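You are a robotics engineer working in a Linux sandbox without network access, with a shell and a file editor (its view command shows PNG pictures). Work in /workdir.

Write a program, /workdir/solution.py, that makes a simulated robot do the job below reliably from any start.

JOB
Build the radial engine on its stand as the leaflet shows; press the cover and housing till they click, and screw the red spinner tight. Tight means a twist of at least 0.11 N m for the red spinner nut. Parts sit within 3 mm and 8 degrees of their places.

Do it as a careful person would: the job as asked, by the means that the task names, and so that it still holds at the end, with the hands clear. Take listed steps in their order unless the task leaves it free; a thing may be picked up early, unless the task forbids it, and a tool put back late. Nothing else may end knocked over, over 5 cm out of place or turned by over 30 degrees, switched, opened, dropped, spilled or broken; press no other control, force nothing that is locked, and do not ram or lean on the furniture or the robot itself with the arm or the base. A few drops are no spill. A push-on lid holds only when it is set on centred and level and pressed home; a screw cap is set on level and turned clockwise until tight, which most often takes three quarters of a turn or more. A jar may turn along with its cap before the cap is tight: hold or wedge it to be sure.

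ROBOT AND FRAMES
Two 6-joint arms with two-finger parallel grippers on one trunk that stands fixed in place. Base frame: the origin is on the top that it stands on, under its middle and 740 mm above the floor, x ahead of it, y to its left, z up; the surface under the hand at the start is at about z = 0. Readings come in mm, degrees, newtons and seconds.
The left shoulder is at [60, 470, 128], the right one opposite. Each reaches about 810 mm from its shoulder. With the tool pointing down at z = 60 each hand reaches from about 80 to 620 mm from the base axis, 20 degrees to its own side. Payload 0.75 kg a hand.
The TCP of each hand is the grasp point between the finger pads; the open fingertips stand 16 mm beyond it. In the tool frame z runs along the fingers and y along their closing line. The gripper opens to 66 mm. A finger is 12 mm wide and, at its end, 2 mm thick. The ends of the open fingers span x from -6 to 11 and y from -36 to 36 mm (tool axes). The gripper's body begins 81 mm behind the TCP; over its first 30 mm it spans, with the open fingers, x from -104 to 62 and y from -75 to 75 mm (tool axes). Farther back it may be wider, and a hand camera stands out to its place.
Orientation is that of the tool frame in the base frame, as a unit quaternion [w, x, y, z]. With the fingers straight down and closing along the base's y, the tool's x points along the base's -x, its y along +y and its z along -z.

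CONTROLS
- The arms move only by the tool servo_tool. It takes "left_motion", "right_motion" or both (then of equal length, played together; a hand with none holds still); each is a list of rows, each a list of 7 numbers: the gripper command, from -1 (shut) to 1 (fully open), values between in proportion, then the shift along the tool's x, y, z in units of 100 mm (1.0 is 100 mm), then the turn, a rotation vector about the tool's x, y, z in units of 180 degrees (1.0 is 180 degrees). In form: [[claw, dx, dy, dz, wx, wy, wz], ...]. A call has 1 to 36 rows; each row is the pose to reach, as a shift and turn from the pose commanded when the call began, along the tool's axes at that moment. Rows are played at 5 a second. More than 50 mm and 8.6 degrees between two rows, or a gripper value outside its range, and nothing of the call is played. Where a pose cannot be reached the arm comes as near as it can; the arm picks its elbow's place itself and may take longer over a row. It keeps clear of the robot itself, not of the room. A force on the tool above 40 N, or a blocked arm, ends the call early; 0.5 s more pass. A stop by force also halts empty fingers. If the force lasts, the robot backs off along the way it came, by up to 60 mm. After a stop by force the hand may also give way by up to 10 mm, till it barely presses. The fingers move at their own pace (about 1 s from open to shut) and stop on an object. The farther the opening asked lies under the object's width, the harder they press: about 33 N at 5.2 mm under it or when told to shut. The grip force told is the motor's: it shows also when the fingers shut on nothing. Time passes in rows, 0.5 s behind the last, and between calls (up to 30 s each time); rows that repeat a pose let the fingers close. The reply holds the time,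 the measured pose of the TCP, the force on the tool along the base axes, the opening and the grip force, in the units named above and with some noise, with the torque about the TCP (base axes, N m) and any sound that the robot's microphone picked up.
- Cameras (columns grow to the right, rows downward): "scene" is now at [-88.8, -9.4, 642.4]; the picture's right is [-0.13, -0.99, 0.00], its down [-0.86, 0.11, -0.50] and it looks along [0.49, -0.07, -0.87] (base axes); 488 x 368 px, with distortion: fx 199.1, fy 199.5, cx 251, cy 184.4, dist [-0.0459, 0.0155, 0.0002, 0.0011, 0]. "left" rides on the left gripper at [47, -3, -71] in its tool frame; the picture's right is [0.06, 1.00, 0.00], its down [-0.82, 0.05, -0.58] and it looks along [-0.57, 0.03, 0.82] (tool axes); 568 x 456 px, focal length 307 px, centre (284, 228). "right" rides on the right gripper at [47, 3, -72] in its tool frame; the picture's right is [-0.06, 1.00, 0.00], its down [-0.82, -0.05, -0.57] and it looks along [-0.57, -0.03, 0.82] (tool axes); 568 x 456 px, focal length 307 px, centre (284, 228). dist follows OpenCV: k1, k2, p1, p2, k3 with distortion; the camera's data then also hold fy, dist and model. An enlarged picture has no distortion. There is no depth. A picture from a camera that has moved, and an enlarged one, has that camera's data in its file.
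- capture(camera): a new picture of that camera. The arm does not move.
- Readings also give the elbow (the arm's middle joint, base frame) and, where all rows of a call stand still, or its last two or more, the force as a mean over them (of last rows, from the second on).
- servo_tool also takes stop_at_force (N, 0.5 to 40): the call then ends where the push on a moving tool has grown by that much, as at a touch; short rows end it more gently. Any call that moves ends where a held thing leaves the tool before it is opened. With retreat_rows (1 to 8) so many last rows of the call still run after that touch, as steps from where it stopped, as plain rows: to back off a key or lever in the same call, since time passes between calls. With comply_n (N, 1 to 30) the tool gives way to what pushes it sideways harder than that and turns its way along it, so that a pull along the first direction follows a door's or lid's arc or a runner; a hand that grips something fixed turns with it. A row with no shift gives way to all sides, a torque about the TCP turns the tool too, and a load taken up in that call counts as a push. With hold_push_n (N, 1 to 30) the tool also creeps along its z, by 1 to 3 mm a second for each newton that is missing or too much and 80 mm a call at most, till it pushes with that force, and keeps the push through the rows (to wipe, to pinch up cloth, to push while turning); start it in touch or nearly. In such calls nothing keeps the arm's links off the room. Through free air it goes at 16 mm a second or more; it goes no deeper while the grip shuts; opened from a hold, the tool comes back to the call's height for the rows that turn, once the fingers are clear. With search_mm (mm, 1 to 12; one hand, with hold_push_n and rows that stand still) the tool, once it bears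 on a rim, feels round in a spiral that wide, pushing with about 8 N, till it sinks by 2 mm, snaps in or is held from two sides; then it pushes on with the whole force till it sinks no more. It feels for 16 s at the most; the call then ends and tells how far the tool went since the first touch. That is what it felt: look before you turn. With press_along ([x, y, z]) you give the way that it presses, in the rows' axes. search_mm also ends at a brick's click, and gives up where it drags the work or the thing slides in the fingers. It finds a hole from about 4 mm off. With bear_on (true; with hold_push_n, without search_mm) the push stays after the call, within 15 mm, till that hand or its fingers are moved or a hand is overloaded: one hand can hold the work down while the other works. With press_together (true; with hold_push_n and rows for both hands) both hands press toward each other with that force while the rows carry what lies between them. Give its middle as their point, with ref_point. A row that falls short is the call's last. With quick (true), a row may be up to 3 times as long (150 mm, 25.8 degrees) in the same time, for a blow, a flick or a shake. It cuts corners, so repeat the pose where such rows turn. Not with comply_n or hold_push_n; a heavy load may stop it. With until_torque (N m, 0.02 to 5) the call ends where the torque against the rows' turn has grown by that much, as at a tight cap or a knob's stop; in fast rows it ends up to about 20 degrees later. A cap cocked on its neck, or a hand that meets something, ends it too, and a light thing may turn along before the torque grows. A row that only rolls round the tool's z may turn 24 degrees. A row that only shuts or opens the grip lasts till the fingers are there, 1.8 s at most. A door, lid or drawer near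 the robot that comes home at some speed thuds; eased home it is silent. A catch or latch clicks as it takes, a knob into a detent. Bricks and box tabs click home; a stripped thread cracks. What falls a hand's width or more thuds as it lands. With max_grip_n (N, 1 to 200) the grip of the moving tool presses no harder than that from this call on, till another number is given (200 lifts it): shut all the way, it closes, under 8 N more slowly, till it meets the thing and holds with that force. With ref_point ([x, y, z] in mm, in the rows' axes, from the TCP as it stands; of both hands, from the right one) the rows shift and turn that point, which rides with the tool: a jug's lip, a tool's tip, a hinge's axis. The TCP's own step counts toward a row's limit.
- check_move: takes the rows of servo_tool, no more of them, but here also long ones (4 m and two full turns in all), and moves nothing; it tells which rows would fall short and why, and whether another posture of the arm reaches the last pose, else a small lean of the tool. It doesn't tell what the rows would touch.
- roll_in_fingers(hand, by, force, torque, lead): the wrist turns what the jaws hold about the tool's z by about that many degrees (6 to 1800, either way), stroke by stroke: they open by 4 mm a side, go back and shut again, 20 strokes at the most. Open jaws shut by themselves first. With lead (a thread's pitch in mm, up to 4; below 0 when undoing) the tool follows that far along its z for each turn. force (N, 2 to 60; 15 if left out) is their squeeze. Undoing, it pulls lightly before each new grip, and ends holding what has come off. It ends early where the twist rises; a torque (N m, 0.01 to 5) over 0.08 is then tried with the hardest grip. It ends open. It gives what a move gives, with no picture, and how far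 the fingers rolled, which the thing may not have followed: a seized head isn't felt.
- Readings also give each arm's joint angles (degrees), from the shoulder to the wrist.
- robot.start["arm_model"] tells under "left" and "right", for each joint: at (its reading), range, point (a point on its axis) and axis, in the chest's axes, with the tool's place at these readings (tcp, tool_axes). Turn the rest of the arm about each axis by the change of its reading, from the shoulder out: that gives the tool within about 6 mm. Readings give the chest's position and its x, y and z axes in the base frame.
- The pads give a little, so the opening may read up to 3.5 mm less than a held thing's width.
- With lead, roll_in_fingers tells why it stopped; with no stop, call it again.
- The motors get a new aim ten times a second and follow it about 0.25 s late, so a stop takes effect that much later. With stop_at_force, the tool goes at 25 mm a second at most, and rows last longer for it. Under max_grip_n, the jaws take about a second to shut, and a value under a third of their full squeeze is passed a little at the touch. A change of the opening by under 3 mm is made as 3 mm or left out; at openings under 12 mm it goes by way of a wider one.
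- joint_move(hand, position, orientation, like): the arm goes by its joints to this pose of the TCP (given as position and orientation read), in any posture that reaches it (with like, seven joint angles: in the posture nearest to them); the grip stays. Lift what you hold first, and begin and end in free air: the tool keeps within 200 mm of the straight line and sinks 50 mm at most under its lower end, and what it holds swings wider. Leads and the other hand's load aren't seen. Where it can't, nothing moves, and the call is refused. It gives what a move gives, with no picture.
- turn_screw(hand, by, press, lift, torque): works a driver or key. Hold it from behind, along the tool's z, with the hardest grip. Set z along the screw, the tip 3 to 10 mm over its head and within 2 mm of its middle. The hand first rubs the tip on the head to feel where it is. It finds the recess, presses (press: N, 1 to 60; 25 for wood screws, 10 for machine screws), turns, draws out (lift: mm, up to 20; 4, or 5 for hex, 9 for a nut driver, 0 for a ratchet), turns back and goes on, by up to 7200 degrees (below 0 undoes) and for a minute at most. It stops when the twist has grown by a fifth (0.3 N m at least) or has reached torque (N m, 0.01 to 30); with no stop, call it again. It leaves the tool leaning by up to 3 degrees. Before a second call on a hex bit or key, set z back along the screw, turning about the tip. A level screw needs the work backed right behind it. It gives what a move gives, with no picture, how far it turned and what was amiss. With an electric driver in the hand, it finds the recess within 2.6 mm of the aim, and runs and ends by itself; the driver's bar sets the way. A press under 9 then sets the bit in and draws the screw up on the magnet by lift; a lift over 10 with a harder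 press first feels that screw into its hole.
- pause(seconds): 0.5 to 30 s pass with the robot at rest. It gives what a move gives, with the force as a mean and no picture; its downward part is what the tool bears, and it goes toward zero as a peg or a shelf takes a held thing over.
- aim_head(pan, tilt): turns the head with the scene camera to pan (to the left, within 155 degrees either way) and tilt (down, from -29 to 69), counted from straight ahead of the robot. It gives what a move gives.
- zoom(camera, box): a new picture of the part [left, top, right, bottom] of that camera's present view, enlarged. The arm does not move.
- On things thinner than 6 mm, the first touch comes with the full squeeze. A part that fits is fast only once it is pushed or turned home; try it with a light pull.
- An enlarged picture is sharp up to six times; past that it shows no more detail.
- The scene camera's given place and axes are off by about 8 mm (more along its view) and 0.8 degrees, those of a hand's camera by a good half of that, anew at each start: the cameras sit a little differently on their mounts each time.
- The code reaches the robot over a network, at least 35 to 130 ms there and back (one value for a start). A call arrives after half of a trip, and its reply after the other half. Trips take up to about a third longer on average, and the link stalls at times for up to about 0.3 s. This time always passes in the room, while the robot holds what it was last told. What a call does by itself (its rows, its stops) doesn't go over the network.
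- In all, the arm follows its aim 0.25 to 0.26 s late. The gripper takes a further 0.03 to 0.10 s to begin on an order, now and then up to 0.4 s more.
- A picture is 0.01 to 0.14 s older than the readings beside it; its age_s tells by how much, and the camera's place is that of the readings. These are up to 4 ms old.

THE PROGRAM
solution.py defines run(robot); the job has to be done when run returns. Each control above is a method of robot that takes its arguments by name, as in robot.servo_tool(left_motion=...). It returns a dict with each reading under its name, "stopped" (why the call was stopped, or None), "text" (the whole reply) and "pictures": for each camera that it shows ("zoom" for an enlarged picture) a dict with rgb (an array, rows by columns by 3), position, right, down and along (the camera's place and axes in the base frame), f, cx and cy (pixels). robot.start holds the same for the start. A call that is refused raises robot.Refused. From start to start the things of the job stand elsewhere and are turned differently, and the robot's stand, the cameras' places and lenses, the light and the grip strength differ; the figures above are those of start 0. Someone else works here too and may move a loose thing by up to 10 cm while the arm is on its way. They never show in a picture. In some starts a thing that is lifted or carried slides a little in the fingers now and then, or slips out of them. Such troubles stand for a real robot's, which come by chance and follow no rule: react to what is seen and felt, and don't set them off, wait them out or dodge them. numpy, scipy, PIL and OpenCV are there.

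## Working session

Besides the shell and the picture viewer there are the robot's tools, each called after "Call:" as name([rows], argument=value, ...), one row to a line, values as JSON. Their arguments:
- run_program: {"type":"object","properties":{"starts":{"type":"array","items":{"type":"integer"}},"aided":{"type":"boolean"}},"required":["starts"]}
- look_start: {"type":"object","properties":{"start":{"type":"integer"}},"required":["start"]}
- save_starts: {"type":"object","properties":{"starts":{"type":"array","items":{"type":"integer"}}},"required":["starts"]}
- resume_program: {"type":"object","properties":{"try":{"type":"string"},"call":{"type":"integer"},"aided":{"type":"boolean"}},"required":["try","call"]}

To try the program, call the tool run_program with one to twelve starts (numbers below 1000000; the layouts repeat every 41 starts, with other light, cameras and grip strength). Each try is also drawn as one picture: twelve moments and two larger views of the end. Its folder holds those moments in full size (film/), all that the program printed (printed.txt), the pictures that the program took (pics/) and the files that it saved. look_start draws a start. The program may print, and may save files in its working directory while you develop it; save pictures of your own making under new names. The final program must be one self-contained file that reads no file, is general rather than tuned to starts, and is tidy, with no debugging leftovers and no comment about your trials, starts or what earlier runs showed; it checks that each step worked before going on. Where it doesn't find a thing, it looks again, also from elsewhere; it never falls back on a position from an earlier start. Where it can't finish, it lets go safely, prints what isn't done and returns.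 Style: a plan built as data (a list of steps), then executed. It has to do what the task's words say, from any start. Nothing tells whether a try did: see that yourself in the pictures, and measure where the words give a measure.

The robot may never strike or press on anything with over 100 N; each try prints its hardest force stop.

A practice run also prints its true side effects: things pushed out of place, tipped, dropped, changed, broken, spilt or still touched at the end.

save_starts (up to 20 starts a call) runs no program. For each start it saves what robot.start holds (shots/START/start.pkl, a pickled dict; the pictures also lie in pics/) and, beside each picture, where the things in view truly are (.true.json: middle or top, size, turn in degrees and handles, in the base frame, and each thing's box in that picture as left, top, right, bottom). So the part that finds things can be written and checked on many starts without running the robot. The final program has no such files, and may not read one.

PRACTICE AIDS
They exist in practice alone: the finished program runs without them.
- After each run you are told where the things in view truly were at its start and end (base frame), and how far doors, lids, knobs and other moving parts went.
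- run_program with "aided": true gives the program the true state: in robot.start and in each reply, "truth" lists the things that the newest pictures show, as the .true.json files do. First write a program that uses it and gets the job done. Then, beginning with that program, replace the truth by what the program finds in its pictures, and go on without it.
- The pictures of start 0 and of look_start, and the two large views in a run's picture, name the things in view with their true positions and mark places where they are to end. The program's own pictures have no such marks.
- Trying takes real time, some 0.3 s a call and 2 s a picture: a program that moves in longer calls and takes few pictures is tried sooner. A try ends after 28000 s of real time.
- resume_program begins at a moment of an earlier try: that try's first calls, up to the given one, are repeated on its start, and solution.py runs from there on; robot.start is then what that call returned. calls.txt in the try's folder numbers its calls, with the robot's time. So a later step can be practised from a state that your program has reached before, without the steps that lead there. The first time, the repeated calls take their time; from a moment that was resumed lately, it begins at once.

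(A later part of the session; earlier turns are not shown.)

```bash
cd /workdir && cat src/a_poses.py src/b_shapes.py src/c_models.py src/d_match.py
```

```text
"""Builds the radial engine.

Lengths are in mm and angles in degrees; a pose is a 4 x 4 matrix. Parts are found with the scene camera,
and then located closely by fitting wire models to the edges in the hand cameras' pictures. Each arm first
calibrates itself on its fingertips and on the stand, and homes in on a place by repeating the same stroke.
"""
import re
from collections import Counter
from contextlib import contextmanager, suppress
from dataclasses import dataclass
from itertools import cycle, islice, product

import cv2
import numpy as np
from scipy.optimize import least_squares, linear_sum_assignment
from scipy.spatial import cKDTree
from scipy.spatial.transform import Rotation


class Trouble(Exception):
    """A step did not work out."""


# ---------------------------------------------------------------- poses

def unit(v):
    return v / np.maximum(np.linalg.norm(v, axis=-1, keepdims=True), 1e-9)


def pose(R=None, p=(0, 0, 0)):
    T = np.eye(4)
    if R is not None:
        T[:3, :3] = R
    T[:3, 3] = p
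    return T


def shift(*p):
    return pose(p=p)


def up(height):
    return shift(0, 0, height)


def twist(x):
    """The pose of three shifts and a rotation vector."""
    return pose(cv2.Rodrigues(np.radians(np.array(x[3:], float)))[0], x[:3])


def untwist(T):
    return np.r_[T[:3, 3], Rotation.from_matrix(T[:3, :3]).as_rotvec(degrees=True)]


def turn(axis, angle):
    return twist(np.eye(6)[3 + 'xyz'.index(axis)] * angle)


def inv(T):
    return np.linalg.inv(T)


def apply(T, points):
    return np.asarray(points, float) @ T[:3, :3].T + T[:3, 3]


def squared_up(axes):
    """The rotation whose columns are nearest to three axes."""
    u, _, vt = np.linalg.svd(np.array(axes, float).T)
    return u @ vt


def heading(T):
    return np.degrees(np.arctan2(T[..., 1, 0] - T[..., 0, 1], T[..., 0, 0] + T[..., 1, 1]))


def lean(T):
    return np.degrees(np.arccos(np.clip(T[..., 2, 2], -1, 1)))


def levelled(T, z):
    """The upright pose with the same place and heading, at a height."""
    return shift(*T[:2, 3], z) @ turn('z', heading(T))


def apart(A, B):
    return np.linalg.norm(A[:3, 3] - B[:3, 3])


def first(items):
    return items[0]


def pairs(items):
    return zip(items[:-1], items[1:])


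# ---------------------------------------------------------------- wire models

class Shape:
    """Triangles that hide things, and edges (two ends and the normals of the two faces that meet there)."""

    def __init__(self, tris, edges):
        self.tris, self.edges = tris, edges

    def __add__(self, other):
        return Shape(np.concatenate([self.tris, other.tris]), np.concatenate([self.edges, other.edges]))

    def __radd__(self, _):
        return self

    def at(self, T):
        edges = self.edges @ T[:3, :3].T
        edges[:, :2] += T[:3, 3]
        return Shape(apply(T, self.tris), edges)

    def around(self, n):
        return sum(self.at(turn('z', 360 / n * k)) for k in range(n))

    def blind(self):
        """The same without its edges: it only hides what is behind it."""
        return Shape(self.tris, self.edges[:0])

    def points(self):
        """A thin cloud of points on it: the outermost one of every small cube."""
        corners = np.concatenate([self.tris.reshape(-1, 3), self.tris.mean(1)])
        corners = corners[np.argsort(-np.hypot(*corners[:, :2].T))]
        return corners[np.unique(np.round(corners / 4), axis=0, return_index=True)[1]]


NOTHING = Shape(np.zeros((0, 3, 3)), np.zeros((0, 4, 3)))


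def loft(rings, caps=True):
    """The solid that runs through rings of corners."""
    a = np.array(rings, float)
    b = np.roll(a, -1, 1)
    sides = unit(np.cross(b[1:] - a[:-1], a[1:] - b[:-1]))
    tris = [np.stack([a[:-1], b[:-1], b[1:]], 2), np.stack([a[:-1], b[1:], a[1:]], 2)]
    ends = [sides[0], sides[-1]]
    for k, sign in ((0, -1), (-1, 1)) if caps else ():
        mid = np.broadcast_to(a[k].mean(0), a[k].shape)
        ends[k] = np.broadcast_to(sign * unit(np.cross(a[k] - mid, b[k] - mid).sum(0)), mid.shape)
        tris.append(np.stack([a[k], b[k], mid][::sign], 1))
    faces = np.concatenate([ends[0][None], sides, ends[1][None]])
    edges = [np.stack([a, b, faces[:-1], faces[1:]], 2), np.stack([a[:-1], a[1:], np.roll(sides, 1, 1), sides], 2)]
    return Shape(np.concatenate([t.reshape(-1, 3, 3) for t in tris]),
                 np.concatenate([e.reshape(-1, 4, 3) for e in edges]))


def prism(corners, z0, z1):
    return loft([[(x, y, z) for x, y in corners] for z in (z0, z1)])


def lathe(profile, n=32, caps=True):
    """A round solid, from pairs of radius and height."""
    a = np.arange(n) * 2 * np.pi / n
    return loft([np.c_[r * np.cos(a), r * np.sin(a), np.full(n, z)] for r, z in profile], caps)


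def rectangle(x0, x1, y0, y1, z):
    return [(x0, y0, z), (x1, y0, z), (x1, y1, z), (x0, y1, z)]


def box(x0, x1, y0, y1, z0, z1):
    return loft([rectangle(x0, x1, y0, y1, z) for z in (z0, z1)])


def chamfered(x0, x1, y0, y1, z0, z1, c):
    def ring(z, inset, cut):
        l, r, f, b = x0 + inset, x1 - inset, y0 + inset, y1 - inset
        return [(l + cut, f, z), (r - cut, f, z), (r, f + cut, z), (r, b - cut, z),
                (r - cut, b, z), (l + cut, b, z), (l, b - cut, z), (l, f + cut, z)]
    return loft([ring(z0, c, .05), ring(z0 + c, 0, c), ring(z1 - c, 0, c), ring(z1, c, .05)])


def rod(a, b, r):
    d = np.subtract(b, a)
    R = Rotation.align_vectors([d], [[0, 0, 1]])[0].as_matrix()
    return lathe([(r, 0), (r, np.linalg.norm(d))], 12).at(pose(R, a))


def repeated(corners, n):
    """The corners of one sector, repeated all round."""
    flat = np.c_[corners, np.zeros(len(corners))]
    return np.concatenate([apply(turn('z', 360 / n * k), flat)[:, :2] for k in range(n)])


def teeth(n, root, tip, wide, narrow):
    return repeated([(root, -wide), (tip, -narrow), (tip, narrow), (root, wide)], n)


def boss_model():
    """The square boss on the crankcase, which keys the cover."""
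    return loft([rectangle(-h, h, -h, h, z) for h, z in ((9.94, 66.6), (9.94, 72.2), (8.54, 74))])


def stand_model():
    slot = [(33.77, 11.2), (38.27, 11.2), (38.27, 7.95), (44.65, 7.95)]
    sector = [(x, -y) for x, y in slot[::-1]] + slot + [(41.2, 19.84)]
    case = prism(repeated(sector, 7), 45, 66.6) + lathe([(45.6, 40.9), (45.6, 45)], 48)
    ring = lathe([(82.9 + 3.3 * np.cos(a), 38.2 + 3.3 * np.sin(a)) for a in np.arange(13) * np.pi / 6], 56, False)
    spokes = (box(77, 89, -7.9, 7.9, 36, 44) + rod((20, 0, 23), (77, 0, 36.4), 2.33)).around(7)
    return case + boss_model() + ring + spokes + lathe([(65, 5), (65, 13.9)], 48)


def cylinder_model(finned=True):
    """Its flange is toward -x, its head toward +x."""
    barrel = lathe([(r, x) for r in [7.5 if finned else 10.9] for x in (-15.7, 13.9)], 16).blind()
    if finned:
        barrel += sum(lathe([(10.9, x), (10.9, x + 1.39)], 24) for x in -15.62 + 2.89 * np.arange(10))
    ends = box(-28, -23.95, -11, 11, 1.4, 21.65) + box(-23.95, -15.6, -7.54, 7.54, 3.1, 19)
    ends += chamfered(13.9, 28, -11, 11, 0, 22.1, 1.63)
    valves = sum(chamfered(15.9, 27, 6 * s - 3.43, 6 * s + 3.43, 21.1, 25.1, 1)
                 + rod((-14.9, 2.93 * s, 22.8), (15.9, 5.92 * s, 22.8), .87) for s in (1, -1))
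    return barrel.at(up(11.07) @ turn('y', 90)) + ends + valves


def cover_model():
    """Its pins stand on its x and y axes, square with the socket underneath."""
    dish = lathe([(45, 0), (45, 7.2), (40.96, 10.8), (35.45, 10.8), (35.45, 15.56), (32.93, 15.56), (32.93, 10.8)], 48)
    sun = prism(teeth(16, 9.63, 11.18, 1.3, .52), 10.8, 24.65).at(turn('z', 7.3))
    return dish + sun + lathe([(2.53, 10.8), (2.53, 18.7), (1.43, 20.8)], 14).at(shift(21.5, 0, 0)).around(4)


def gear_model():
    rim = teeth(14, 8.08, 9.63, 1.18, .52)
    bore = 2.9 * unit(rim)
    rings = (bore, 6), (bore, 0), (rim, 0), (rim, 12.95), (bore, 12.95), (bore, 6)
    return loft([[(x, y, z) for x, y in corners] for corners, z in rings], caps=False)


def housing_model():
    return lathe([(39.3, 0), (39.3, 15.4), (32, 22.5), (25, 26.4), (19, 28.6), (12.94, 29.65), (12.94, 41.5),
                  (3.94, 41.5), (3.94, 60.85), (2.95, 62.4)], 48)


def propeller_model():
    def section(x, chord):
        a, outward = np.arange(12) * np.pi / 6, (x - 12) / 102
        flat = np.c_[np.zeros(12), chord * np.cos(a), (2.7 - 1.4 * outward) * np.sin(a)]
        return apply(shift(x, 0, 6.9) @ turn('x', 36 - 26 * outward), flat)
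    chords = {12: 6, 25: 8.4, 40: 10.3, 55: 11.9, 70: 11.2, 85: 10.4, 100: 8, 108: 6, 113.5: 2.4}
    blade = loft([section(x, chord) for x, chord in chords.items()])
    return lathe([(12.95, 0), (12.95, 14)]) + lathe([(4.42, 14), (4.42, 14.02)], 20) + blade.around(2)


def spinner_model():
    nose = lathe([(14, 11.74), (13.06, 16.54), (11, 21.34), (8.34, 26.14), (3.02, 30.94)])
    return lathe([(14, 0), (14, 11.74)]) + nose


def fingers(width):
    """Both fingers, in the frame of the fingertips; only the edges near the tips are true to shape."""
    def finger(length):
        return loft([rectangle(-5 - .357 * d, 5 + .196 * d, -.14 + .103 * d, 1.48 + .453 * d, -d) for d in (length, 0)])
    root = finger(80) + box(-40, 16, 9, 80, -80, -48)
    one = (Shape(root.tris, finger(38).edges[finger(38).edges[:, :2, 2].max(1) > -1])).at(shift(0, width / 2, 0))
    mirror = np.array([1, -1, 1])
    return one + Shape(one.tris[:, ::-1] * mirror, one.edges * mirror)


# ---------------------------------------------------------------- fitting models to pictures

POOR, FAIR, GOOD = .4, .5, .64    # shares of an outline that the edges in a picture meet


def sample(image, uv):
    uv = (uv - .5).astype(np.float32)
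    return cv2.remap(image, uv[..., 0], uv[..., 1], cv2.INTER_LINEAR, borderMode=cv2.BORDER_REPLICATE)


def hidden(points, tris):
    """Which points (camera frame) lie behind one of the triangles."""
    a, b, c = tris.transpose(1, 0, 2)
    n = np.cross(b - a, c - a)
    depth = (n * a).sum(1)
    a, b, c, n, depth = (x[depth < -1e-6].astype(np.float32) for x in (a, b, c, n, depth))
    walls = [np.cross(u, v).T for u, v in ((a, b), (b, c), (c, a))]
    near = (points - .25 * unit(points)).astype(np.float32)
    out = np.zeros(len(points), bool)
    for k in range(0, len(points), 64):
        p = near[k:k + 64]
        inside = np.maximum(np.maximum(p @ walls[0], p @ walls[1]), p @ walls[2]) <= 0
        out[k:k + 64] = (inside & (p @ n.T < depth)).any(1)
    return out


class Picture:
    """A picture with its lens and its edges. Poses in here are those of shapes in the camera's frame."""

    def __init__(self, data):
        self.rgb, self.f = data['rgb'], float(data['f'])
        self.centre = np.array([data['cx'], data['cy']], float)
        self.size = np.array(self.rgb.shape[1::-1])
        self.camera = pose(squared_up([data['right'], data['down'], data['along']]), data['position'])
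        self.smooth = cv2.GaussianBlur(self.rgb.astype(np.float32), (0, 0), .9)
        self.gx, self.gy = (cv2.Sobel(self.smooth, -1, *d, ksize=3) / 8 for d in ((1, 0), (0, 1)))
        self.power = (self.gx ** 2 + self.gy ** 2).sum(2)
        self.grain = 1.6 * np.sqrt(np.percentile(self.power[::3, ::3], 40))
        self.maps = {}

    def project(self, points):
        return points[..., :2] / points[..., 2:] * self.f + self.centre

    def shows(self, points, margin=3):
        uv = self.project(points)
        return (points[..., 2] > 15) & ((uv > margin) & (uv < self.size - margin)).all(-1)

    def outline(self, shape, T, cover=None, gap=5.):
        """Points on the edges that can be seen, and the edges' directions (both in the shape's frame)."""
        a, b, n1, n2 = shape.edges.transpose(1, 0, 2)
        view = inv(T)[:3, 3] - (a + b) / 2
        s1, s2 = (n1 * view).sum(1), (n2 * view).sum(1)
        keep = (s1 * s2 < 0) | ((s1 > 0) & ((n1 * n2).sum(1) < .8))
        keep &= (apply(T, a)[:, 2] > 15) & (apply(T, b)[:, 2] > 15)
        a, b = a[keep], b[keep]
        length = np.linalg.norm(self.project(apply(T, a)) - self.project(apply(T, b)), axis=1)
        ends = np.r_[0, np.cumsum(length)]
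        along = np.arange(gap / 2, ends[-1], gap)
        k = np.searchsorted(ends, along) - 1
        margin = np.clip(2 / length[k], 0, .5)
        points = a[k] + (b - a)[k] * np.clip((along - ends[k]) / length[k], margin, 1 - margin)[:, None]
        seen = self.shows(apply(T, points))
        tris = apply(T, shape.tris)
        seen[seen] = ~hidden(apply(T, points[seen]), tris if cover is None else np.concatenate([tris, cover.tris]))
        return points[seen], unit(b - a)[k[seen]]

    def normals(self, T, points, directions):
        uv = self.project(apply(T, points))
        t = unit(self.project(apply(T, points + .1 * directions)) - uv)
        return uv, np.c_[-t[:, 1], t[:, 0]]

    def crossings(self, uv, n, reach):
        """Along each normal: where edges that run the same way cross it, and how clear they are (0 to 1)."""
        steps = np.arange(-reach - 1, reach + 1.1)
        t = np.c_[n[:, 1], -n[:, 0]][:, None]
        at = uv[:, None] + n[:, None] * steps[:, None]
        gx, gy, colour = (sum(sample(g, at + t * k) for k in (-1.5, 0, 1.5)) / 3
                          for g in (self.gx, self.gy, self.smooth))
        across = np.linalg.norm(gx * n[:, None, :1] + gy * n[:, None, 1:], axis=2)
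        along = np.linalg.norm(gx * t[..., :1] + gy * t[..., 1:], axis=2)
        l, m, r = across[:, :-2], across[:, 1:-1], across[:, 2:]
        peak = (m > l) & (m >= r) & (along[:, 1:-1] < .6 * m)
        where = steps[1:-1] + np.where(peak, .5 * (l - r) / np.minimum(l - 2 * m + r, -1e-6), 0)
        return where, peak * m ** 2 / (m ** 2 + (self.grain + .015 * colour[:, 1:-1].mean(2)) ** 2)

    def evidence(self, shape, T, cover):
        """How much more of the outline is met by edges than chance would have it."""
        points, directions = self.outline(shape, T, cover, 3)
        if len(points) < 4:
            return 0
        where, clear = self.crossings(*self.normals(T, points, directions), 2)
        return ((clear * (np.abs(where) < 1.3)).max(1) - .3).sum()

    def nearness(self, blur):
        """For eight directions, how much more of such an edge lies near each pixel than round about."""
        if blur not in self.maps:
            clear = self.power / (self.power + (1.5 * self.grain + .03 * self.smooth.mean(2)) ** 2)
            c = (self.gx ** 2 - self.gy ** 2).sum(2) / (self.power + 1e-6)
            s = 2 * (self.gx * self.gy).sum(2) / (self.power + 1e-6)
            maps = []
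            for a in np.arange(8) * np.pi / 4:
                m = np.clip(2 * clear * (c * np.cos(a) + s * np.sin(a) - .5), 0, 1).astype(np.float32)
                m = cv2.GaussianBlur(cv2.dilate(m, np.ones((blur, blur))), (0, 0), .5 * blur)
                maps.append(m - .5 * cv2.blur(m, (6 * blur + 9,) * 2))
            self.maps[blur] = np.array(maps)
        return self.maps[blur]

    def directions(self, T, points, directions):
        uv, n = self.normals(T, points, directions)
        return uv.astype(int), np.round(np.arctan2(n[:, 1], n[:, 0]) * 8 / np.pi).astype(int) % 8

    def slide(self, shape, T, radius, cover=None, blur=3, gap=4.):
        """Slides the outline over the picture by up to radius pixels; gives the best score and its pose."""
        points, directions = self.outline(shape, T, cover, gap)
        if len(points) < 12:
            return -1., T
        uv, ways = self.directions(T, points, directions)
        r = int(radius)
        low, high = uv.min(0) - r, uv.max(0) + r + 1
        inner = self.nearness(blur)[:, max(low[1], 0):high[1], max(low[0], 0):high[0]]
        maps = np.pad(inner, [(0, 0)] + [(max(-low[k], 0), max(high[k] - self.size[k], 0)) for k in (1, 0)])
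        score = sum(maps[k, v:v + 2 * r + 1, u:u + 2 * r + 1] for k, (u, v) in zip(ways, uv - uv.min(0)))
        dv, du = np.array(np.unravel_index(score.argmax(), score.shape)) - r
        mid = apply(T, points.mean(0))
        moved = mid + np.array([du, dv, 0]) * mid[2] / self.f
        return float(score.max()) / len(points), twist(np.r_[0, 0, 0, np.degrees(np.cross(unit(mid), unit(moved)))]) @ T

    def sweep(self, shape, T, angles, radius, cover=None, blur=3):
        """Slides the outline in each of these headings; gives the best score and its pose."""
        return max((self.slide(shape, T @ turn('z', a), radius, cover, blur) for a in angles), key=first)

    def search(self, shape, T, spread, cover=None, blurs=(9, 9, 5, 5, 3, 3), count=1200, seed=0):
        """Tries a cloud of poses round T and draws it in on those that match best; gives the score and pose."""
        rng = np.random.default_rng(seed)
        spread = np.array(spread, float)
        cloud = rng.normal(size=(count, 6)) * spread
        best, top = np.zeros(6), -1.
        for k, blur in enumerate(blurs):
            if k % 2 == 0:
                points, directions = self.outline(shape, T @ twist(best), cover)
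                if len(points) < 12:
                    return -1., T
                some = rng.permutation(len(points))[:260]
                points, ways = points[some], self.directions(T @ twist(best), points[some], directions[some])[1]
            R = T[:3, :3] @ Rotation.from_rotvec(cloud[:, 3:], degrees=True).as_matrix()
            uv = self.project(points @ R.transpose(0, 2, 1) + apply(T, cloud[:, None, :3]))
            u, v = np.clip(uv, 0, self.size - 1).astype(int).transpose(2, 0, 1)
            score = self.nearness(blur)[ways, v, u].mean(1) - .004 * ((cloud / spread) ** 2).sum(1)
            elite = cloud[np.argsort(-score)[:count // 30]]
            best, top = elite[0], score.max()
            a, b, c = elite[rng.integers(len(elite), size=(3, count))]
            cloud = a + (b - c) * rng.uniform(.1, .7, (count, 1)) + .02 * spread * rng.normal(size=(count, 6))
            cloud[:len(elite)] = elite
        return float(top), T @ twist(best)


def refine(pictures, shape, T, spread, cover=None, prior=None, reaches=(5, 3, 2)):
    """Draws the outline onto the pictures' edges; gives the share of it that is met, and the pose."""
    prior = T if prior is None else prior
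    weight = np.diag(1 / np.square(np.array(spread, float)))
    met = []
    for reach in reaches:
        found = []
        for picture in pictures:
            points, directions = picture.outline(shape, T, cover)
            if len(points) > 3:
                r = max(2, int(reach * np.sqrt(picture.f / pictures[0].f)))
                uv, n = picture.normals(T, points, directions)
                found.append((picture, points, uv, n, r, *picture.crossings(uv, n, r)))
        if not found:
            return 0., T
        for step in range(5):
            H, g, met = weight.copy(), -weight @ untwist(inv(prior) @ T), []
            for picture, points, uv, n, r, where, clear in found:
                at = apply(T, points)
                miss = where - ((picture.project(at) - uv) * n).sum(1)[:, None]
                sigma = max(.7, .6 * r * .7 ** step)
                w = clear * np.exp(-.5 * (miss / sigma) ** 2)
                w /= (w.sum(1, keepdims=True) + .3) * (1 + sigma) ** 2
                d = np.c_[n, -(n * at[:, :2]).sum(1) / at[:, 2]] * picture.f / at[:, 2:] @ T[:3, :3]
                J = np.c_[d, np.radians(np.cross(points, d))]
                H += J.T @ (J * w.sum(1)[:, None])
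                g += J.T @ (w * miss).sum(1)
                met.append((clear * (np.abs(miss) < 1.3)).max(1))
            T = T @ twist(np.linalg.solve(H, g))
    return float(np.concatenate(met).mean()), T


def match(pictures, shape, T, spread, give, cover=None, tries=6):
    """Searches round T, ever more widely, until the outline is well met; gives the likeliest share and pose."""
    found = [refine(pictures, shape, T, give, cover)]
    for k in range(tries):
        start = T @ twist(np.random.default_rng(k).normal(size=6) * spread * (k > 1))
        rough = pictures[-(k % 2)].search(shape, start, np.multiply(spread, 1 + k // 2 / 2), cover, seed=k)[1]
        found.append(refine(pictures, shape, rough, give, cover))
        if max(fit[0] for fit in found) > GOOD:
            break
    return max(found, key=lambda fit: fit[0] - .012 * np.linalg.norm(untwist(inv(T) @ fit[1]) / spread))


def find_lean(pictures, shape, T, top, give, cover):
    """A flat top looks much the same however it leans: tries every lean about it, for what is seen of the sides."""
    def evidence(T):
        return sum(picture.evidence(shape, T, cover) for picture in pictures)
    for step in (4, 1.5):
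        leans = product(np.arange(-7, 8) * step, repeat=2)
        poses = sorted((T @ up(top) @ twist([0, 0, 0, x, y, 0]) @ up(-top) for x, y in leans), key=evidence)
        fits = [refine(pictures, shape, T, give, cover, reaches=(2, 1, 1)) for T in poses[-5:]]
        share, T = max(fits, key=lambda fit: evidence(fit[1]))
    return share, T
```

```bash
cd /workdir && cat src/e_arm.py src/f_parts.py
```

```text
# ---------------------------------------------------------------- the arms

TIPS = shift(3.5, 0, 16)    # the point between the fingertips, in the tool's frame
DOWN = turn('x', 180)
JOINTS = [0, 1, 3, 4, 5, 6]    # those of the seven readings that belong to a joint
SAG = np.array([0, -.7, -.2, 0, 0, 0])    # what a command adds to a posture against the arm's weight
SHOULDER = np.eye(6)[1]
RUN_UP = np.array([.9, -2.4, -1.4, .9, 1.3, 1])    # how far from its end a stroke begins


def reading(reply, side):
    w, x, y, z = reply[side + '_orientation']
    return pose(Rotation.from_quat([x, y, z, w]).as_matrix(), reply[side + '_position'])


def enlarge(robot, camera, whole, point, radius):
    """An enlarged picture round a point that is given in the camera's frame."""
    half = whole.size / whole.size[1] * np.clip(radius * whole.f / point[2], whole.size[1] / 12, whole.size[1] / 2.2)
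    centre = np.clip(whole.project(point), half + .1, whole.size - half - .1)
    return Picture(robot.zoom(camera=camera, box=np.r_[centre - half, centre + half].tolist())['pictures']['zoom'])


class Arm:
    """One arm. Its poses are those of the fingertips; q holds the joint angles as the motors read them."""

    def __init__(self, robot, side):
        self.robot, self.side, self.sign = robot, side, 1 if side == 'left' else -1
        model, chest = robot.start['arm_model'][side], np.array(robot.start['chest position'])
        self.zero = np.array(model['at'])[JOINTS]
        self.low, self.high = np.array(model['range'])[JOINTS].T
        self.points = np.array(model['point'])[JOINTS] + chest
        self.axes = unit(np.array(model['axis'])[JOINTS])
        self.hinges = np.zeros((6, 4, 4))
        self.hinges[:, :3, :3] = np.cross(np.eye(3), self.axes[:, None])
        self.hinges[:, :3, 3] = np.cross(self.points, self.axes)
        self.tool = pose(squared_up(model['tool_axes']), model['tcp'] + chest)
        self.bias, self.base, self.sightings = np.zeros(6), np.zeros(3), []
        self.spin = np.sign(self.axes[5] @ self.tool[:3, 2])
        self.heard, self.load = Counter(), None
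        self.read(robot.start)
        self.mount = inv(reading(robot.start, side) @ TIPS) @ Picture(robot.start['pictures'][side]).camera
        self.rough_mount = self.mount
        self.opening, self.trim = 66., SAG.copy()
        self.aim = self.forward(self.q + SAG)

    def forward(self, q, jacobian=False):
        angles = np.radians(q - self.zero)[..., None, None]
        turns = np.eye(4) + np.sin(angles) * self.hinges + (1 - np.cos(angles)) * (self.hinges @ self.hinges)
        links = [np.eye(4)]
        for k in range(6):
            links.append(links[-1] @ turns[..., k, :, :])
        T = links[-1] @ self.tool
        if not jacobian:
            return T
        links = np.stack(links[1:], -3)[..., :3, :]
        axes = (links[..., :3] @ self.axes[..., None])[..., 0]
        points = (links[..., :3] @ self.points[..., None])[..., 0] + links[..., 3]
        return T, np.concatenate([np.cross(axes, T[..., None, :3, 3] - points), axes], -1)

    def inverse(self, T, q, low=-np.inf, high=np.inf, lever=200):
        """Joint angles near q for poses of the tool, and by how much they miss them; turns count on a lever."""
        for _ in range(20):
            now, J = self.forward(q, True)
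            J[..., 3:] *= lever
            turning = np.cross(now[..., :3, :3], T[..., :3, :3], axis=-2).sum(-1) / 2
            miss = np.concatenate([(T - now)[..., :3, 3], lever * turning], -1)
            for _ in range(2):
                step = np.degrees(np.linalg.solve(J @ J.swapaxes(-1, -2) + 20 * np.eye(6), J @ miss[..., None]))[..., 0]
                J = J * ~((q <= low) & (step < 0) | (q >= high) & (step > 0))[..., None]
            last, q = q, np.clip(q + step * 25 / np.maximum(np.abs(step).max(-1, keepdims=True), 25), low, high)
            if np.abs(q - last).max() < .002:
                break
        return q, np.linalg.norm(miss, axis=-1)

    def tips(self, q=None):
        return shift(*self.base) @ self.forward((self.q if q is None else q) + self.bias) @ TIPS

    def camera(self):
        return self.tips() @ self.mount

    def joints_for(self, T, near=None):
        """The usual postures for poses (or those near a given one), and how far the tool has to lean to get there."""
        T = shift(*-self.base) @ T @ inv(TIPS)
        if near is None:
            x, y = np.moveaxis(T[..., :2, 3] - 200 * T[..., :2, 2] - self.points[0, :2], -1, 0)
            near = np.zeros(x.shape + (6,)) + [0, 10, 80, 0, 90, 0]
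            near[..., 0] = np.degrees(np.arctan2(y, x)) * self.axes[0, 2]
            near[..., 5] = heading(inv(self.forward(near)) @ T) * self.spin
            near = near - self.bias
        low = np.maximum(self.low + 3, [-180, -180, 20, -180, 12, -180])
        limits = low + self.bias, self.high - 3 + self.bias
        q = self.inverse(T, near + self.bias, *limits)[0]
        q, miss = self.inverse(T, q, *limits, lever=30)
        return q - self.bias, 2 * miss

    def strain(self, T):
        """How awkward poses are for this arm: about 0 for easy ones, 50 or more for those out of reach."""
        q, miss = self.joints_for(T)
        room = np.minimum(q - self.low, self.high - q).min(-1)
        lacks = [(50 - q[..., 2]) / 12, (40 - q[..., 4]) / 12, (np.abs(q[..., 3]) - 25) / 25, (16 - room) / 4]
        return (np.maximum(lacks, 0) ** 2).sum(0) + (miss / 1.2) ** 2

    def viewpoint(self, point, distance, way=0, slant=0):
        """A pose from which the camera sees a point, slanted as far as the arm needs to reach it."""
        x, y = point[:2] - self.points[0, :2]
        sight = apply(self.mount, unit(np.array([0, -.25, 1])) * distance)
        poses = np.array([shift(*point) @ turn('z', np.degrees(np.arctan2(y, x))) @ turn('y', -slant - more)
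                          @ turn('z', 180 + way) @ DOWN @ shift(*-sight) for more in range(0, 40, 4)])
        return poses[np.argmin(self.strain(poses) + .3 * np.arange(len(poses)))]

    def read(self, reply):
        self.q = self.inverse(reading(reply, self.side), np.array(reply[self.side + '_joint angles'])[JOINTS])[0]
        self.width = reply[self.side + '_grip_width']
        self.torque = reply[self.side + '_moment'][2]
        self.reply = reply
        self.heard.update(re.findall(r'\w+', ' '.join(re.findall('heard:(.*)', reply.get('text') or ''))))

    def send(self, aims, **options):
        """Plays commanded poses of the tool; tells whether all of them were played."""
        for k in range(0, len(aims), 36):
            rows = np.array([np.r_[self.opening / 33 - 1, untwist(inv(self.aim) @ aim) / np.repeat([100, 180], 3)]
                             for aim in aims[k:k + 36]])
            self.read(self.robot.servo_tool(**{self.side + '_motion': rows.tolist()}, **options))
            self.aim = aims[k:k + 36][-1]
            if self.reply['stopped'] or 'out of reach' in self.reply['text']:
                self.aim = self.forward(self.q)
                return False
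        return True

    def wish(self):
        """The posture that the arm was last told to take."""
        return self.inverse(self.aim, self.q)[0] - self.trim

    def follow(self, postures, pace=36.):
        """Goes through postures at an even pace."""
        path = np.array([self.wish(), *postures]) + self.trim
        path = np.concatenate([np.linspace(a, b, 8, endpoint=False) for a, b in pairs(path)] + [path[-1:]])
        steps = np.array([untwist(inv(a) @ b) for a, b in pairs(self.forward(path))])
        rows = np.maximum(np.linalg.norm(steps[:, :3], axis=1) / pace, np.linalg.norm(steps[:, 3:], axis=1) / 7.5)
        rows = np.r_[0, np.cumsum(rows + 1e-6)]
        at = np.linspace(0, rows[-1], int(rows[-1]) + 2)[1:]
        return self.send(self.forward(np.transpose([np.interp(at, rows, joint) for joint in path.T])))

    def glide(self, q):
        """A smooth move to a posture nearby; gives what is still missing."""
        self.aim = self.forward(q + self.trim)
        x, y, z, w = Rotation.from_matrix(self.aim[:3, :3]).as_quat()
        self.read(self.robot.joint_move(hand=self.side, position=self.aim[:3, 3].tolist(), orientation=[w, x, y, z],
                                        like=np.insert(q, 2, 0).tolist()))
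        if self.reply['stopped']:
            self.aim = self.forward(self.q)
            raise Trouble(f'the {self.side} arm was stopped')
        return q - self.q

    def step(self, T):
        return self.glide(self.joints_for(T, self.q)[0])

    def stroke(self, q):
        """Comes down on a posture so that every joint runs through its friction, always the same way."""
        self.glide(q + RUN_UP)
        return self.glide(q)

    def swung(self, q, z):
        """The posture in which the shoulder alone has brought the fingertips to a height."""
        for _ in range(2):
            here, below = self.tips(np.array([q, q + SHOULDER]))[:, 2, 3]
            q = q + SHOULDER * (z - here) / (below - here)
        return q

    def sink(self, depth):
        """Goes on down by the shoulder alone, so that the other joints stay put in their friction."""
        self.glide(self.swung(self.wish(), self.tips(self.wish())[2, 3] - depth))

    def rise(self, height):
        """Goes up by the shoulder alone, by at least about this height."""
        self.glide(self.swung(self.wish(), self.tips()[2, 3] + height) - 2 * SHOULDER)

    def relax(self):
        with suppress(Trouble):
            self.glide(self.q)

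    def roll(self, angle, pace, **options):
        """Turns the wrist clockwise, as seen from above; tells whether it got all the way."""
        angles = np.linspace(0, angle, int(abs(angle) / pace) + 2)[1:]
        return self.send([self.aim @ turn('z', a) for a in angles], **options)

    def room_to_roll(self, way=1):
        return way * (160 - way * self.spin * self.q[5])

    def push(self, force):
        self.send([self.aim] * 9, hold_push_n=force, press_along=(-self.tips()[2, :3]).tolist())

    def grip(self, opening, **options):
        self.opening = min(opening, 66)
        return self.send([self.aim] * 3, **options)

    def look(self, *spots):
        """A whole picture, and an enlarged one for each spot (a point and a radius round it)."""
        pictures = [Picture(self.robot.capture(camera=self.side)['pictures'][self.side])]
        for point, radius in spots:
            pictures.append(enlarge(self.robot, self.side, pictures[0], apply(inv(self.camera()), point), radius))
        return pictures

    def own_fingers(self):
        return fingers(self.width).at(inv(self.mount))

    def holding(self, kind=None):
        return abs(self.width + 1.5 - (kind or self.load.kind).width) < 3.5

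    def carried(self):
        """The pose of the part in the fingers."""
        return self.tips() @ self.load.pose

    def calibrate(self, seen, stand):
        """Takes one more sighting of the stand and works out by how much the readings are off."""
        self.sightings.append((self.q, seen))

        def misfit(x):
            self.bias, self.base, self.mount = x[:6], x[6:9], twist(x[9:]) @ self.rough_mount
            misses = [untwist(inv(stand) @ self.tips(q) @ self.mount @ T) for q, T in self.sightings]
            return np.r_[(misses / np.repeat([.4, .12], 3)).ravel(),
                         x / [2, 1.5, 1.5, 3, 3, 3, 10, 10, 3, .3, .2, .4, .4, .4, .4]]
        start = np.r_[self.bias, self.base, untwist(self.mount @ inv(self.rough_mount))]
        misfit(start + least_squares(lambda change: misfit(start + change), np.zeros(15), loss='soft_l1').x)


# ---------------------------------------------------------------- the parts and the ways to hold them

BOARD = 5.    # the height of the work board
STAND = stand_model()
TRUNK = lathe([(60, 0), (60, 60)], 12).blind()
COPPER = (-.8, .47, .43)    # the tint of the stand's ring
LIGHTS = [(0, 0, 0), (.4, .06, .06), (-.35, 0, 0)]    # what even light, sun and shade add to a tint

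# In the stand's frame: points on the leaflet, for the hands to keep clear of, and where its drawings pass for parts.
BACKDROP = np.array([(170 + .65 * z, y, z) for z in range(20, 280, 20) for y in range(-270, 280, 20)])
LEAFLET = box(190, 360, -230, 300, 0, 1).blind()


@dataclass(eq=False)
class Kind:
    name: str
    tint: tuple     # its brightness, redness and yellowness against the board's (logarithms)
    shape: Shape
    plain: Shape    # the same without its fine detail
    seats: list     # its places, in the stand's frame
    ways: int       # in how many headings it fits a place
    depth: float    # how far it slides down into its place
    slack: float    # how far off its place it still finds its way in
    hold: tuple     # where the fingertips go
    width: float    # how wide it is between the fingers
    headings: range    # the ways that the hand may face
    tilts: tuple = (-26, -18, -10, 0, 10, 18, 26)    # how the hand may lean
    key: tuple = (0, 0, 0)    # the point of it that has to find the way in
    proud: float = 0    # how far it stands proud until it is pressed or screwed home
    mate: Shape = None    # the piece of the engine to aim by, in the stand's frame
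    topples: float = 0    # how far it leans when it lies on its side after a fall

    def __post_init__(self):
        self.points = self.shape.points()
        self.height, self.radius = self.points[:, 2].max(), np.hypot(*self.points[:, :2].T).max()
        self.middle = np.array([0, 0, self.height / 2])
        self.rock = np.degrees(2 / np.abs(self.points[:, 1::-1]).max(0))
        self.turns = np.array([turn('z', 360 / self.ways * k) for k in range(self.ways)])
        holds = [shift(*self.hold) @ turn('y', tilt) for tilt in self.tilts]
        if self.topples:
            holds += [up(7) @ turn('y', side * (self.topples - 28)) @ up(-3) for side in (-1, 1)]
        self.grasps = np.array([turn('z', way) @ hold @ DOWN for way in self.headings for hold in holds])


def circle(n, radius, z):
    return [turn('z', 360 / n * k) @ shift(radius, 0, z) for k in range(n)]


CYLINDER = Kind('cylinder', tint=(-1.4, -.02, -.09), shape=cylinder_model(), plain=cylinder_model(finned=False),
                seats=circle(7, 62.1, 45), ways=1, depth=20.2, slack=.35, key=(-26, 0, 1.4), mate=STAND,
                hold=(3, 0, 5), width=21.8, headings=range(0, 360, 180))
COVER = Kind('cover', tint=(-.72, -.05, -.1), shape=cover_model(), plain=cover_model(),
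             seats=[up(67.4)], ways=4, depth=6.6, slack=.7, proud=1.2,
             hold=(0, 0, 14.5), width=22.3, headings=range(45, 360, 90))
GEAR = Kind('gear', tint=(-.8, .25, 1.05), shape=gear_model(), plain=lathe([(9.3, 0), (9.3, 12.9)], 16),
            seats=circle(4, 21.5, 78.2), ways=24, depth=9.9, slack=.7, mate=COVER.shape.at(COVER.seats[0]),
            hold=(0, 0, 4.5), width=19, headings=range(0, 360, 15), topples=90)
HOUSING = Kind('housing', tint=(-.85, -.3, -.35), shape=housing_model(), plain=housing_model(),
               seats=[up(79.2)], ways=12, depth=3.8, slack=.45, proud=1.2, mate=GEAR.mate,
               hold=(0, 0, 33), width=25.9, headings=range(0, 360, 30))
PROPELLER = Kind('propeller', tint=(-.65, .35, .35), shape=propeller_model(), plain=propeller_model(),
                 seats=[up(120.7) @ turn('z', 90)], ways=2, depth=21, slack=.7,
                 hold=(0, 0, 4), width=26, headings=range(0, 360, 180))
SPINNER = Kind('spinner', tint=(-1.3, .97, .07), shape=spinner_model(), plain=spinner_model(),
               seats=[up(134.7)], ways=12, depth=7, slack=.5, proud=6.3,
               hold=(TIPS[0, 3], 0, 3), width=28, headings=range(0, 360, 30), tilts=(0,), topples=102)
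KINDS = [CYLINDER, COVER, GEAR, HOUSING, PROPELLER, SPINNER]


@dataclass(eq=False)
class Part:
    kind: Kind
    pose: np.ndarray

    def points(self):
        return apply(self.pose, self.kind.points)

    def seen_from(self, camera):
        return self.kind.shape.at(inv(camera) @ self.pose)

    def middle(self):
        return apply(self.pose, self.kind.middle)

    def underside(self):
        return self.points()[:, 2].min()

    def toppled(self):
        """The poses in which it might lie on its side at this spot."""
        lying = turn('y', self.kind.topples) @ shift(*-self.kind.middle)
        spot = shift(*self.middle()[:2], BOARD - apply(lying, self.kind.points)[:, 2].min())
        return [spot @ turn('z', a) @ lying for a in range(0, 360, 15) if self.kind.topples]

    def grasps(self):
        return self.pose @ turn('z', -heading(self.pose) * (self.kind.ways > 4)) @ self.kind.grasps


def clearance(T, points, width, opening):
    """For poses of the fingertips: about how far the nearest of the points keeps from the gripper."""
    T = np.asarray(T, np.float32)
    offset = points - T[..., :3, 3].reshape(-1, 3).mean(0)
    near = (np.hypot(*offset[:, :2].T) < np.where(offset[:, 2] > 15, 200, 65)) & (offset[:, 2] > -14)
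    points = np.r_[points[near], [[0, 0, -999]]].astype(np.float32)
    x, y, z = np.moveaxis((points - T[..., None, :3, 3]) @ T[..., :3, :3], -1, 0)
    y = np.abs(y)
    solids = [(x - 5 + .2 * z, .36 * z - 5 - x, y - opening / 2 - 1.5 + .46 * z, width / 2 - y, z),
              (x - 20, -28 - x, y - opening / 2 - 45, width / 2 - y, z + 42),
              (x - 68, -x, y - 30, z + 70),
              (x - 60, -108 - x, y - 76, z + 95)]
    return np.min([np.max(sides, 0).min(-1) for sides in solids], 0)


def shortfall(room, wanted):
    return (np.clip(wanted - room, 0, 14) / 1.5) ** 2


def slant_cost(T, usual):
    """For poses of the fingertips: how awkward the hand's lean is; beyond 36 degrees its body comes too low."""
    return (lean(T @ DOWN) / usual) ** 2 + 2 * shortfall(36, lean(T @ DOWN))


def kept_above(floor, T, opening):
    """Draws poses of the fingertips back until both fingers keep above a height."""
    lowest = T[..., 2, 3] - 5 * np.abs(T[..., 2, 0]) - (opening / 2 + 1.5) * np.abs(T[..., 2, 1])
    T = T.copy()
    T[..., :3, 3] += T[..., :3, 2] * (np.maximum(floor + 1.5 - lowest, 0) / np.minimum(T[..., 2, 2], -.5))[..., None]
    return T
```

```bash
cd /workdir && cat src/g_survey.py src/y_plan.py
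```

```text
# ---------------------------------------------------------------- finding things with the scene camera

def panorama(robot, tilt):
    """The bench in one sharp picture, pieced together from enlarged ones."""
    robot.aim_head(pan=0, tilt=tilt)
    whole = robot.capture(camera='scene')['pictures']['scene']
    f, cx, cy, canvas = 880, 830, 290, np.zeros((700, 1660, 3), np.uint8)
    size, half = np.array(whole['rgb'].shape[1::-1]), whole['f'] * np.array([.29, .22])
    for u, v in [(u, v) for u in (-.72, .72, -.24, .24) for v in (-.145, .27)]:
        centre = np.clip([whole['cx'] + whole['f'] * u, whole['cy'] + whole['f'] * v], half + .1, size - half - .1)
        tile = robot.zoom(camera='scene', box=np.r_[centre - half, centre + half].tolist())['pictures']['zoom']
        k = f / tile['f']
        move = np.array([[k, 0, cx - .5 - k * (tile['cx'] - .5)], [0, k, cy - .5 - k * (tile['cy'] - .5)]])
        cv2.warpAffine(tile['rgb'], move, canvas.shape[1::-1], canvas, cv2.INTER_LINEAR, cv2.BORDER_TRANSPARENT)
    return Picture({**whole, 'rgb': canvas, 'f': f, 'cx': cx, 'cy': cy})


GRID = 2.    # mm a pixel in the views from above
SPOTS = np.stack(np.meshgrid(np.arange(30, 650, GRID), np.arange(-560, 580, GRID), indexing='ij'), -1)


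def silhouette(tris, size):
    image = np.zeros(size[::-1], np.uint8)
    for corners in np.clip(tris * 4 - 2, -2e4, 2e4).astype(np.int32):
        cv2.fillConvexPoly(image, corners, 1, shift=2)
    return image


def grown(image, pixels):
    return cv2.dilate(image, cv2.getStructuringElement(cv2.MORPH_ELLIPSE, (2 * pixels + 1,) * 2))


def likeness(picture, tint, z, cover):
    """The bench at a height, as if seen from above: how like a tint it is, where nothing known covers it."""
    points = apply(inv(picture.camera), np.dstack([SPOTS, np.full(SPOTS.shape[:2], z)]))
    uv, colours = picture.project(points), picture.smooth[::4, ::4].reshape(-1, 3)
    colours = colours[colours.max(1) <= max(250, np.median(colours.max(1)))]
    white = np.median(colours[colours.min(1) >= np.percentile(colours.min(1), 85)], 0)
    r, g, b = np.moveaxis(np.log((sample(picture.smooth, uv) + 8) / (white + 8)), -1, 0)
    off = (np.dstack([g, r - g, g - b]) - tint) / ([.25, .06, .09] + .2 * np.abs(tint))
    covered = grown(silhouette(picture.project(cover.tris[(cover.tris[..., 2] > 5).all(1)]), picture.size), 2)
    return (np.exp(-.5 * (off ** 2).sum(2)) * picture.shows(points) * (1 - sample(covered, uv))).astype(np.float32)


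def patches(like, shape, headings):
    """Where the shape's footprint stands out most in a map of likeness: the contrast and the pose, best first."""
    n, maps = int(np.abs(shape.tris[..., :2]).max() / GRID) + 12, []
    for angle in headings:
        foot = silhouette(apply(turn('z', angle), shape.tris)[..., 1::-1] / GRID + n + .5, (2 * n + 1,) * 2)
        rim = grown(foot, 8) - grown(foot, 4)
        maps.append(cv2.filter2D(like, -1, foot / foot.sum() - rim / rim.sum(), borderType=cv2.BORDER_REPLICATE))
    best = np.max(maps, 0)
    for i, j in sorted(np.argwhere((best == grown(best, 8)) & (best > .15)).tolist(), key=lambda ij: -best[tuple(ij)]):
        yield best[i, j], shift(*SPOTS[i, j], BOARD) @ turn('z', headings[np.argmax([m[i, j] for m in maps])])


def find_stand(picture):
    """The pose of the stand in the camera's frame, found by its copper ring."""
    ring = lathe([(79, 0), (87, 0)], caps=False)
    for light in LIGHTS:
        for _, T in islice(patches(likeness(picture, np.add(COPPER, light), 40, NOTHING), ring, [0]), 3):
            rough = picture.sweep(STAND, inv(picture.camera) @ levelled(T, 0), range(-26, 26, 3), 12)[1]
            share, seen = match([picture], STAND, rough, (2, 2, 5, 1, 1, 2), (20, 20, 20, 2, 2, 9))
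            if share > FAIR:
                return max(seen @ circle(7, 0, 0), key=lambda T: picture.slide(boss_model(), T, 1, blur=1, gap=1)[0])
    raise Trouble('the stand is not in sight')


def find_parts(picture, kind, light, cover):
    """The loose parts of a kind that a picture shows by their tint and their outline, the surest first."""
    world, candidates, found = inv(picture.camera), [], []
    like = likeness(picture, np.add(kind.tint, light), BOARD + min(kind.height, 30) / 2, cover)
    angles = {1: (-10, 0, 10, 170, 180, 190), 2: range(-8, 9, 2), 4: range(0, 90, 8)}.get(kind.ways, [0])
    for contrast, T in islice(patches(like, kind.shape, range(0, 180, 10) if kind.ways < 4 else [0]), 24):
        score, seen = picture.sweep(kind.plain, world @ T, angles, 8 * picture.f / (world @ T)[2, 3], cover)
        seen = picture.camera @ seen
        ray = seen[:3, 3] - picture.camera[:3, 3]
        if score > .28 and contrast * score > .115:
            candidates.append((-contrast * score, levelled(shift(*ray * (BOARD - seen[2, 3]) / ray[2]) @ seen, BOARD)))
    for _, T in sorted(candidates, key=first):
        if all(np.linalg.norm(part.points() - T[:3, 3], axis=1).min() > 8 for part in found):
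            found.append(Part(kind, T))
    return found


# ---------------------------------------------------------------- the plan

PLAN = [
    ('find the stand and the parts', Job.survey),
    ('calibrate the right arm', Job.calibrate, 'right'),
    ('calibrate the left arm', Job.calibrate, 'left'),
    ('look for hidden parts', Job.hunt),
    *[(f'fit cylinder {n}', Job.fit, CYLINDER, n) for n in range(1, 8)],
    ('set the cover on', Job.fit, COVER, 1),
    ('press the cover till it clicks', Job.press, COVER),
    *[(f'fit gear {n}', Job.fit, GEAR, n) for n in range(1, 5)],
    ('set the housing on', Job.fit, HOUSING, 1),
    ('press the housing till it clicks', Job.press, HOUSING),
    ('put the propeller on', Job.fit, PROPELLER, 1),
    ('start the spinner on its thread', Job.fit, SPINNER, 1),
    ('screw the spinner tight', Job.screw),
    ('set the propeller straight', Job.square_propeller),
    ('take the hands away', Job.park),
]
RECOVERY = [Job.unload, Job.open_hands, Job.survey, Job.review, Job.hunt]


def succeeds(job, action, *arguments):
    try:
        action(job, *arguments)
    except (Trouble, ValueError, job.robot.Refused) as trouble:
        print(f'Trouble: {trouble}.')
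        return False
    return True


def run(robot):
    job = Job(robot)
    for k, (_, *step) in enumerate(PLAN):
        for _ in range(6):
            if succeeds(job, *step):
                break
            for action in RECOVERY:
                succeeds(job, action)
        else:
            succeeds(job, Job.park)
            print('Not done:', '; '.join(name for name, *_ in PLAN[k:]))
            return
    print('The engine is built.')
```

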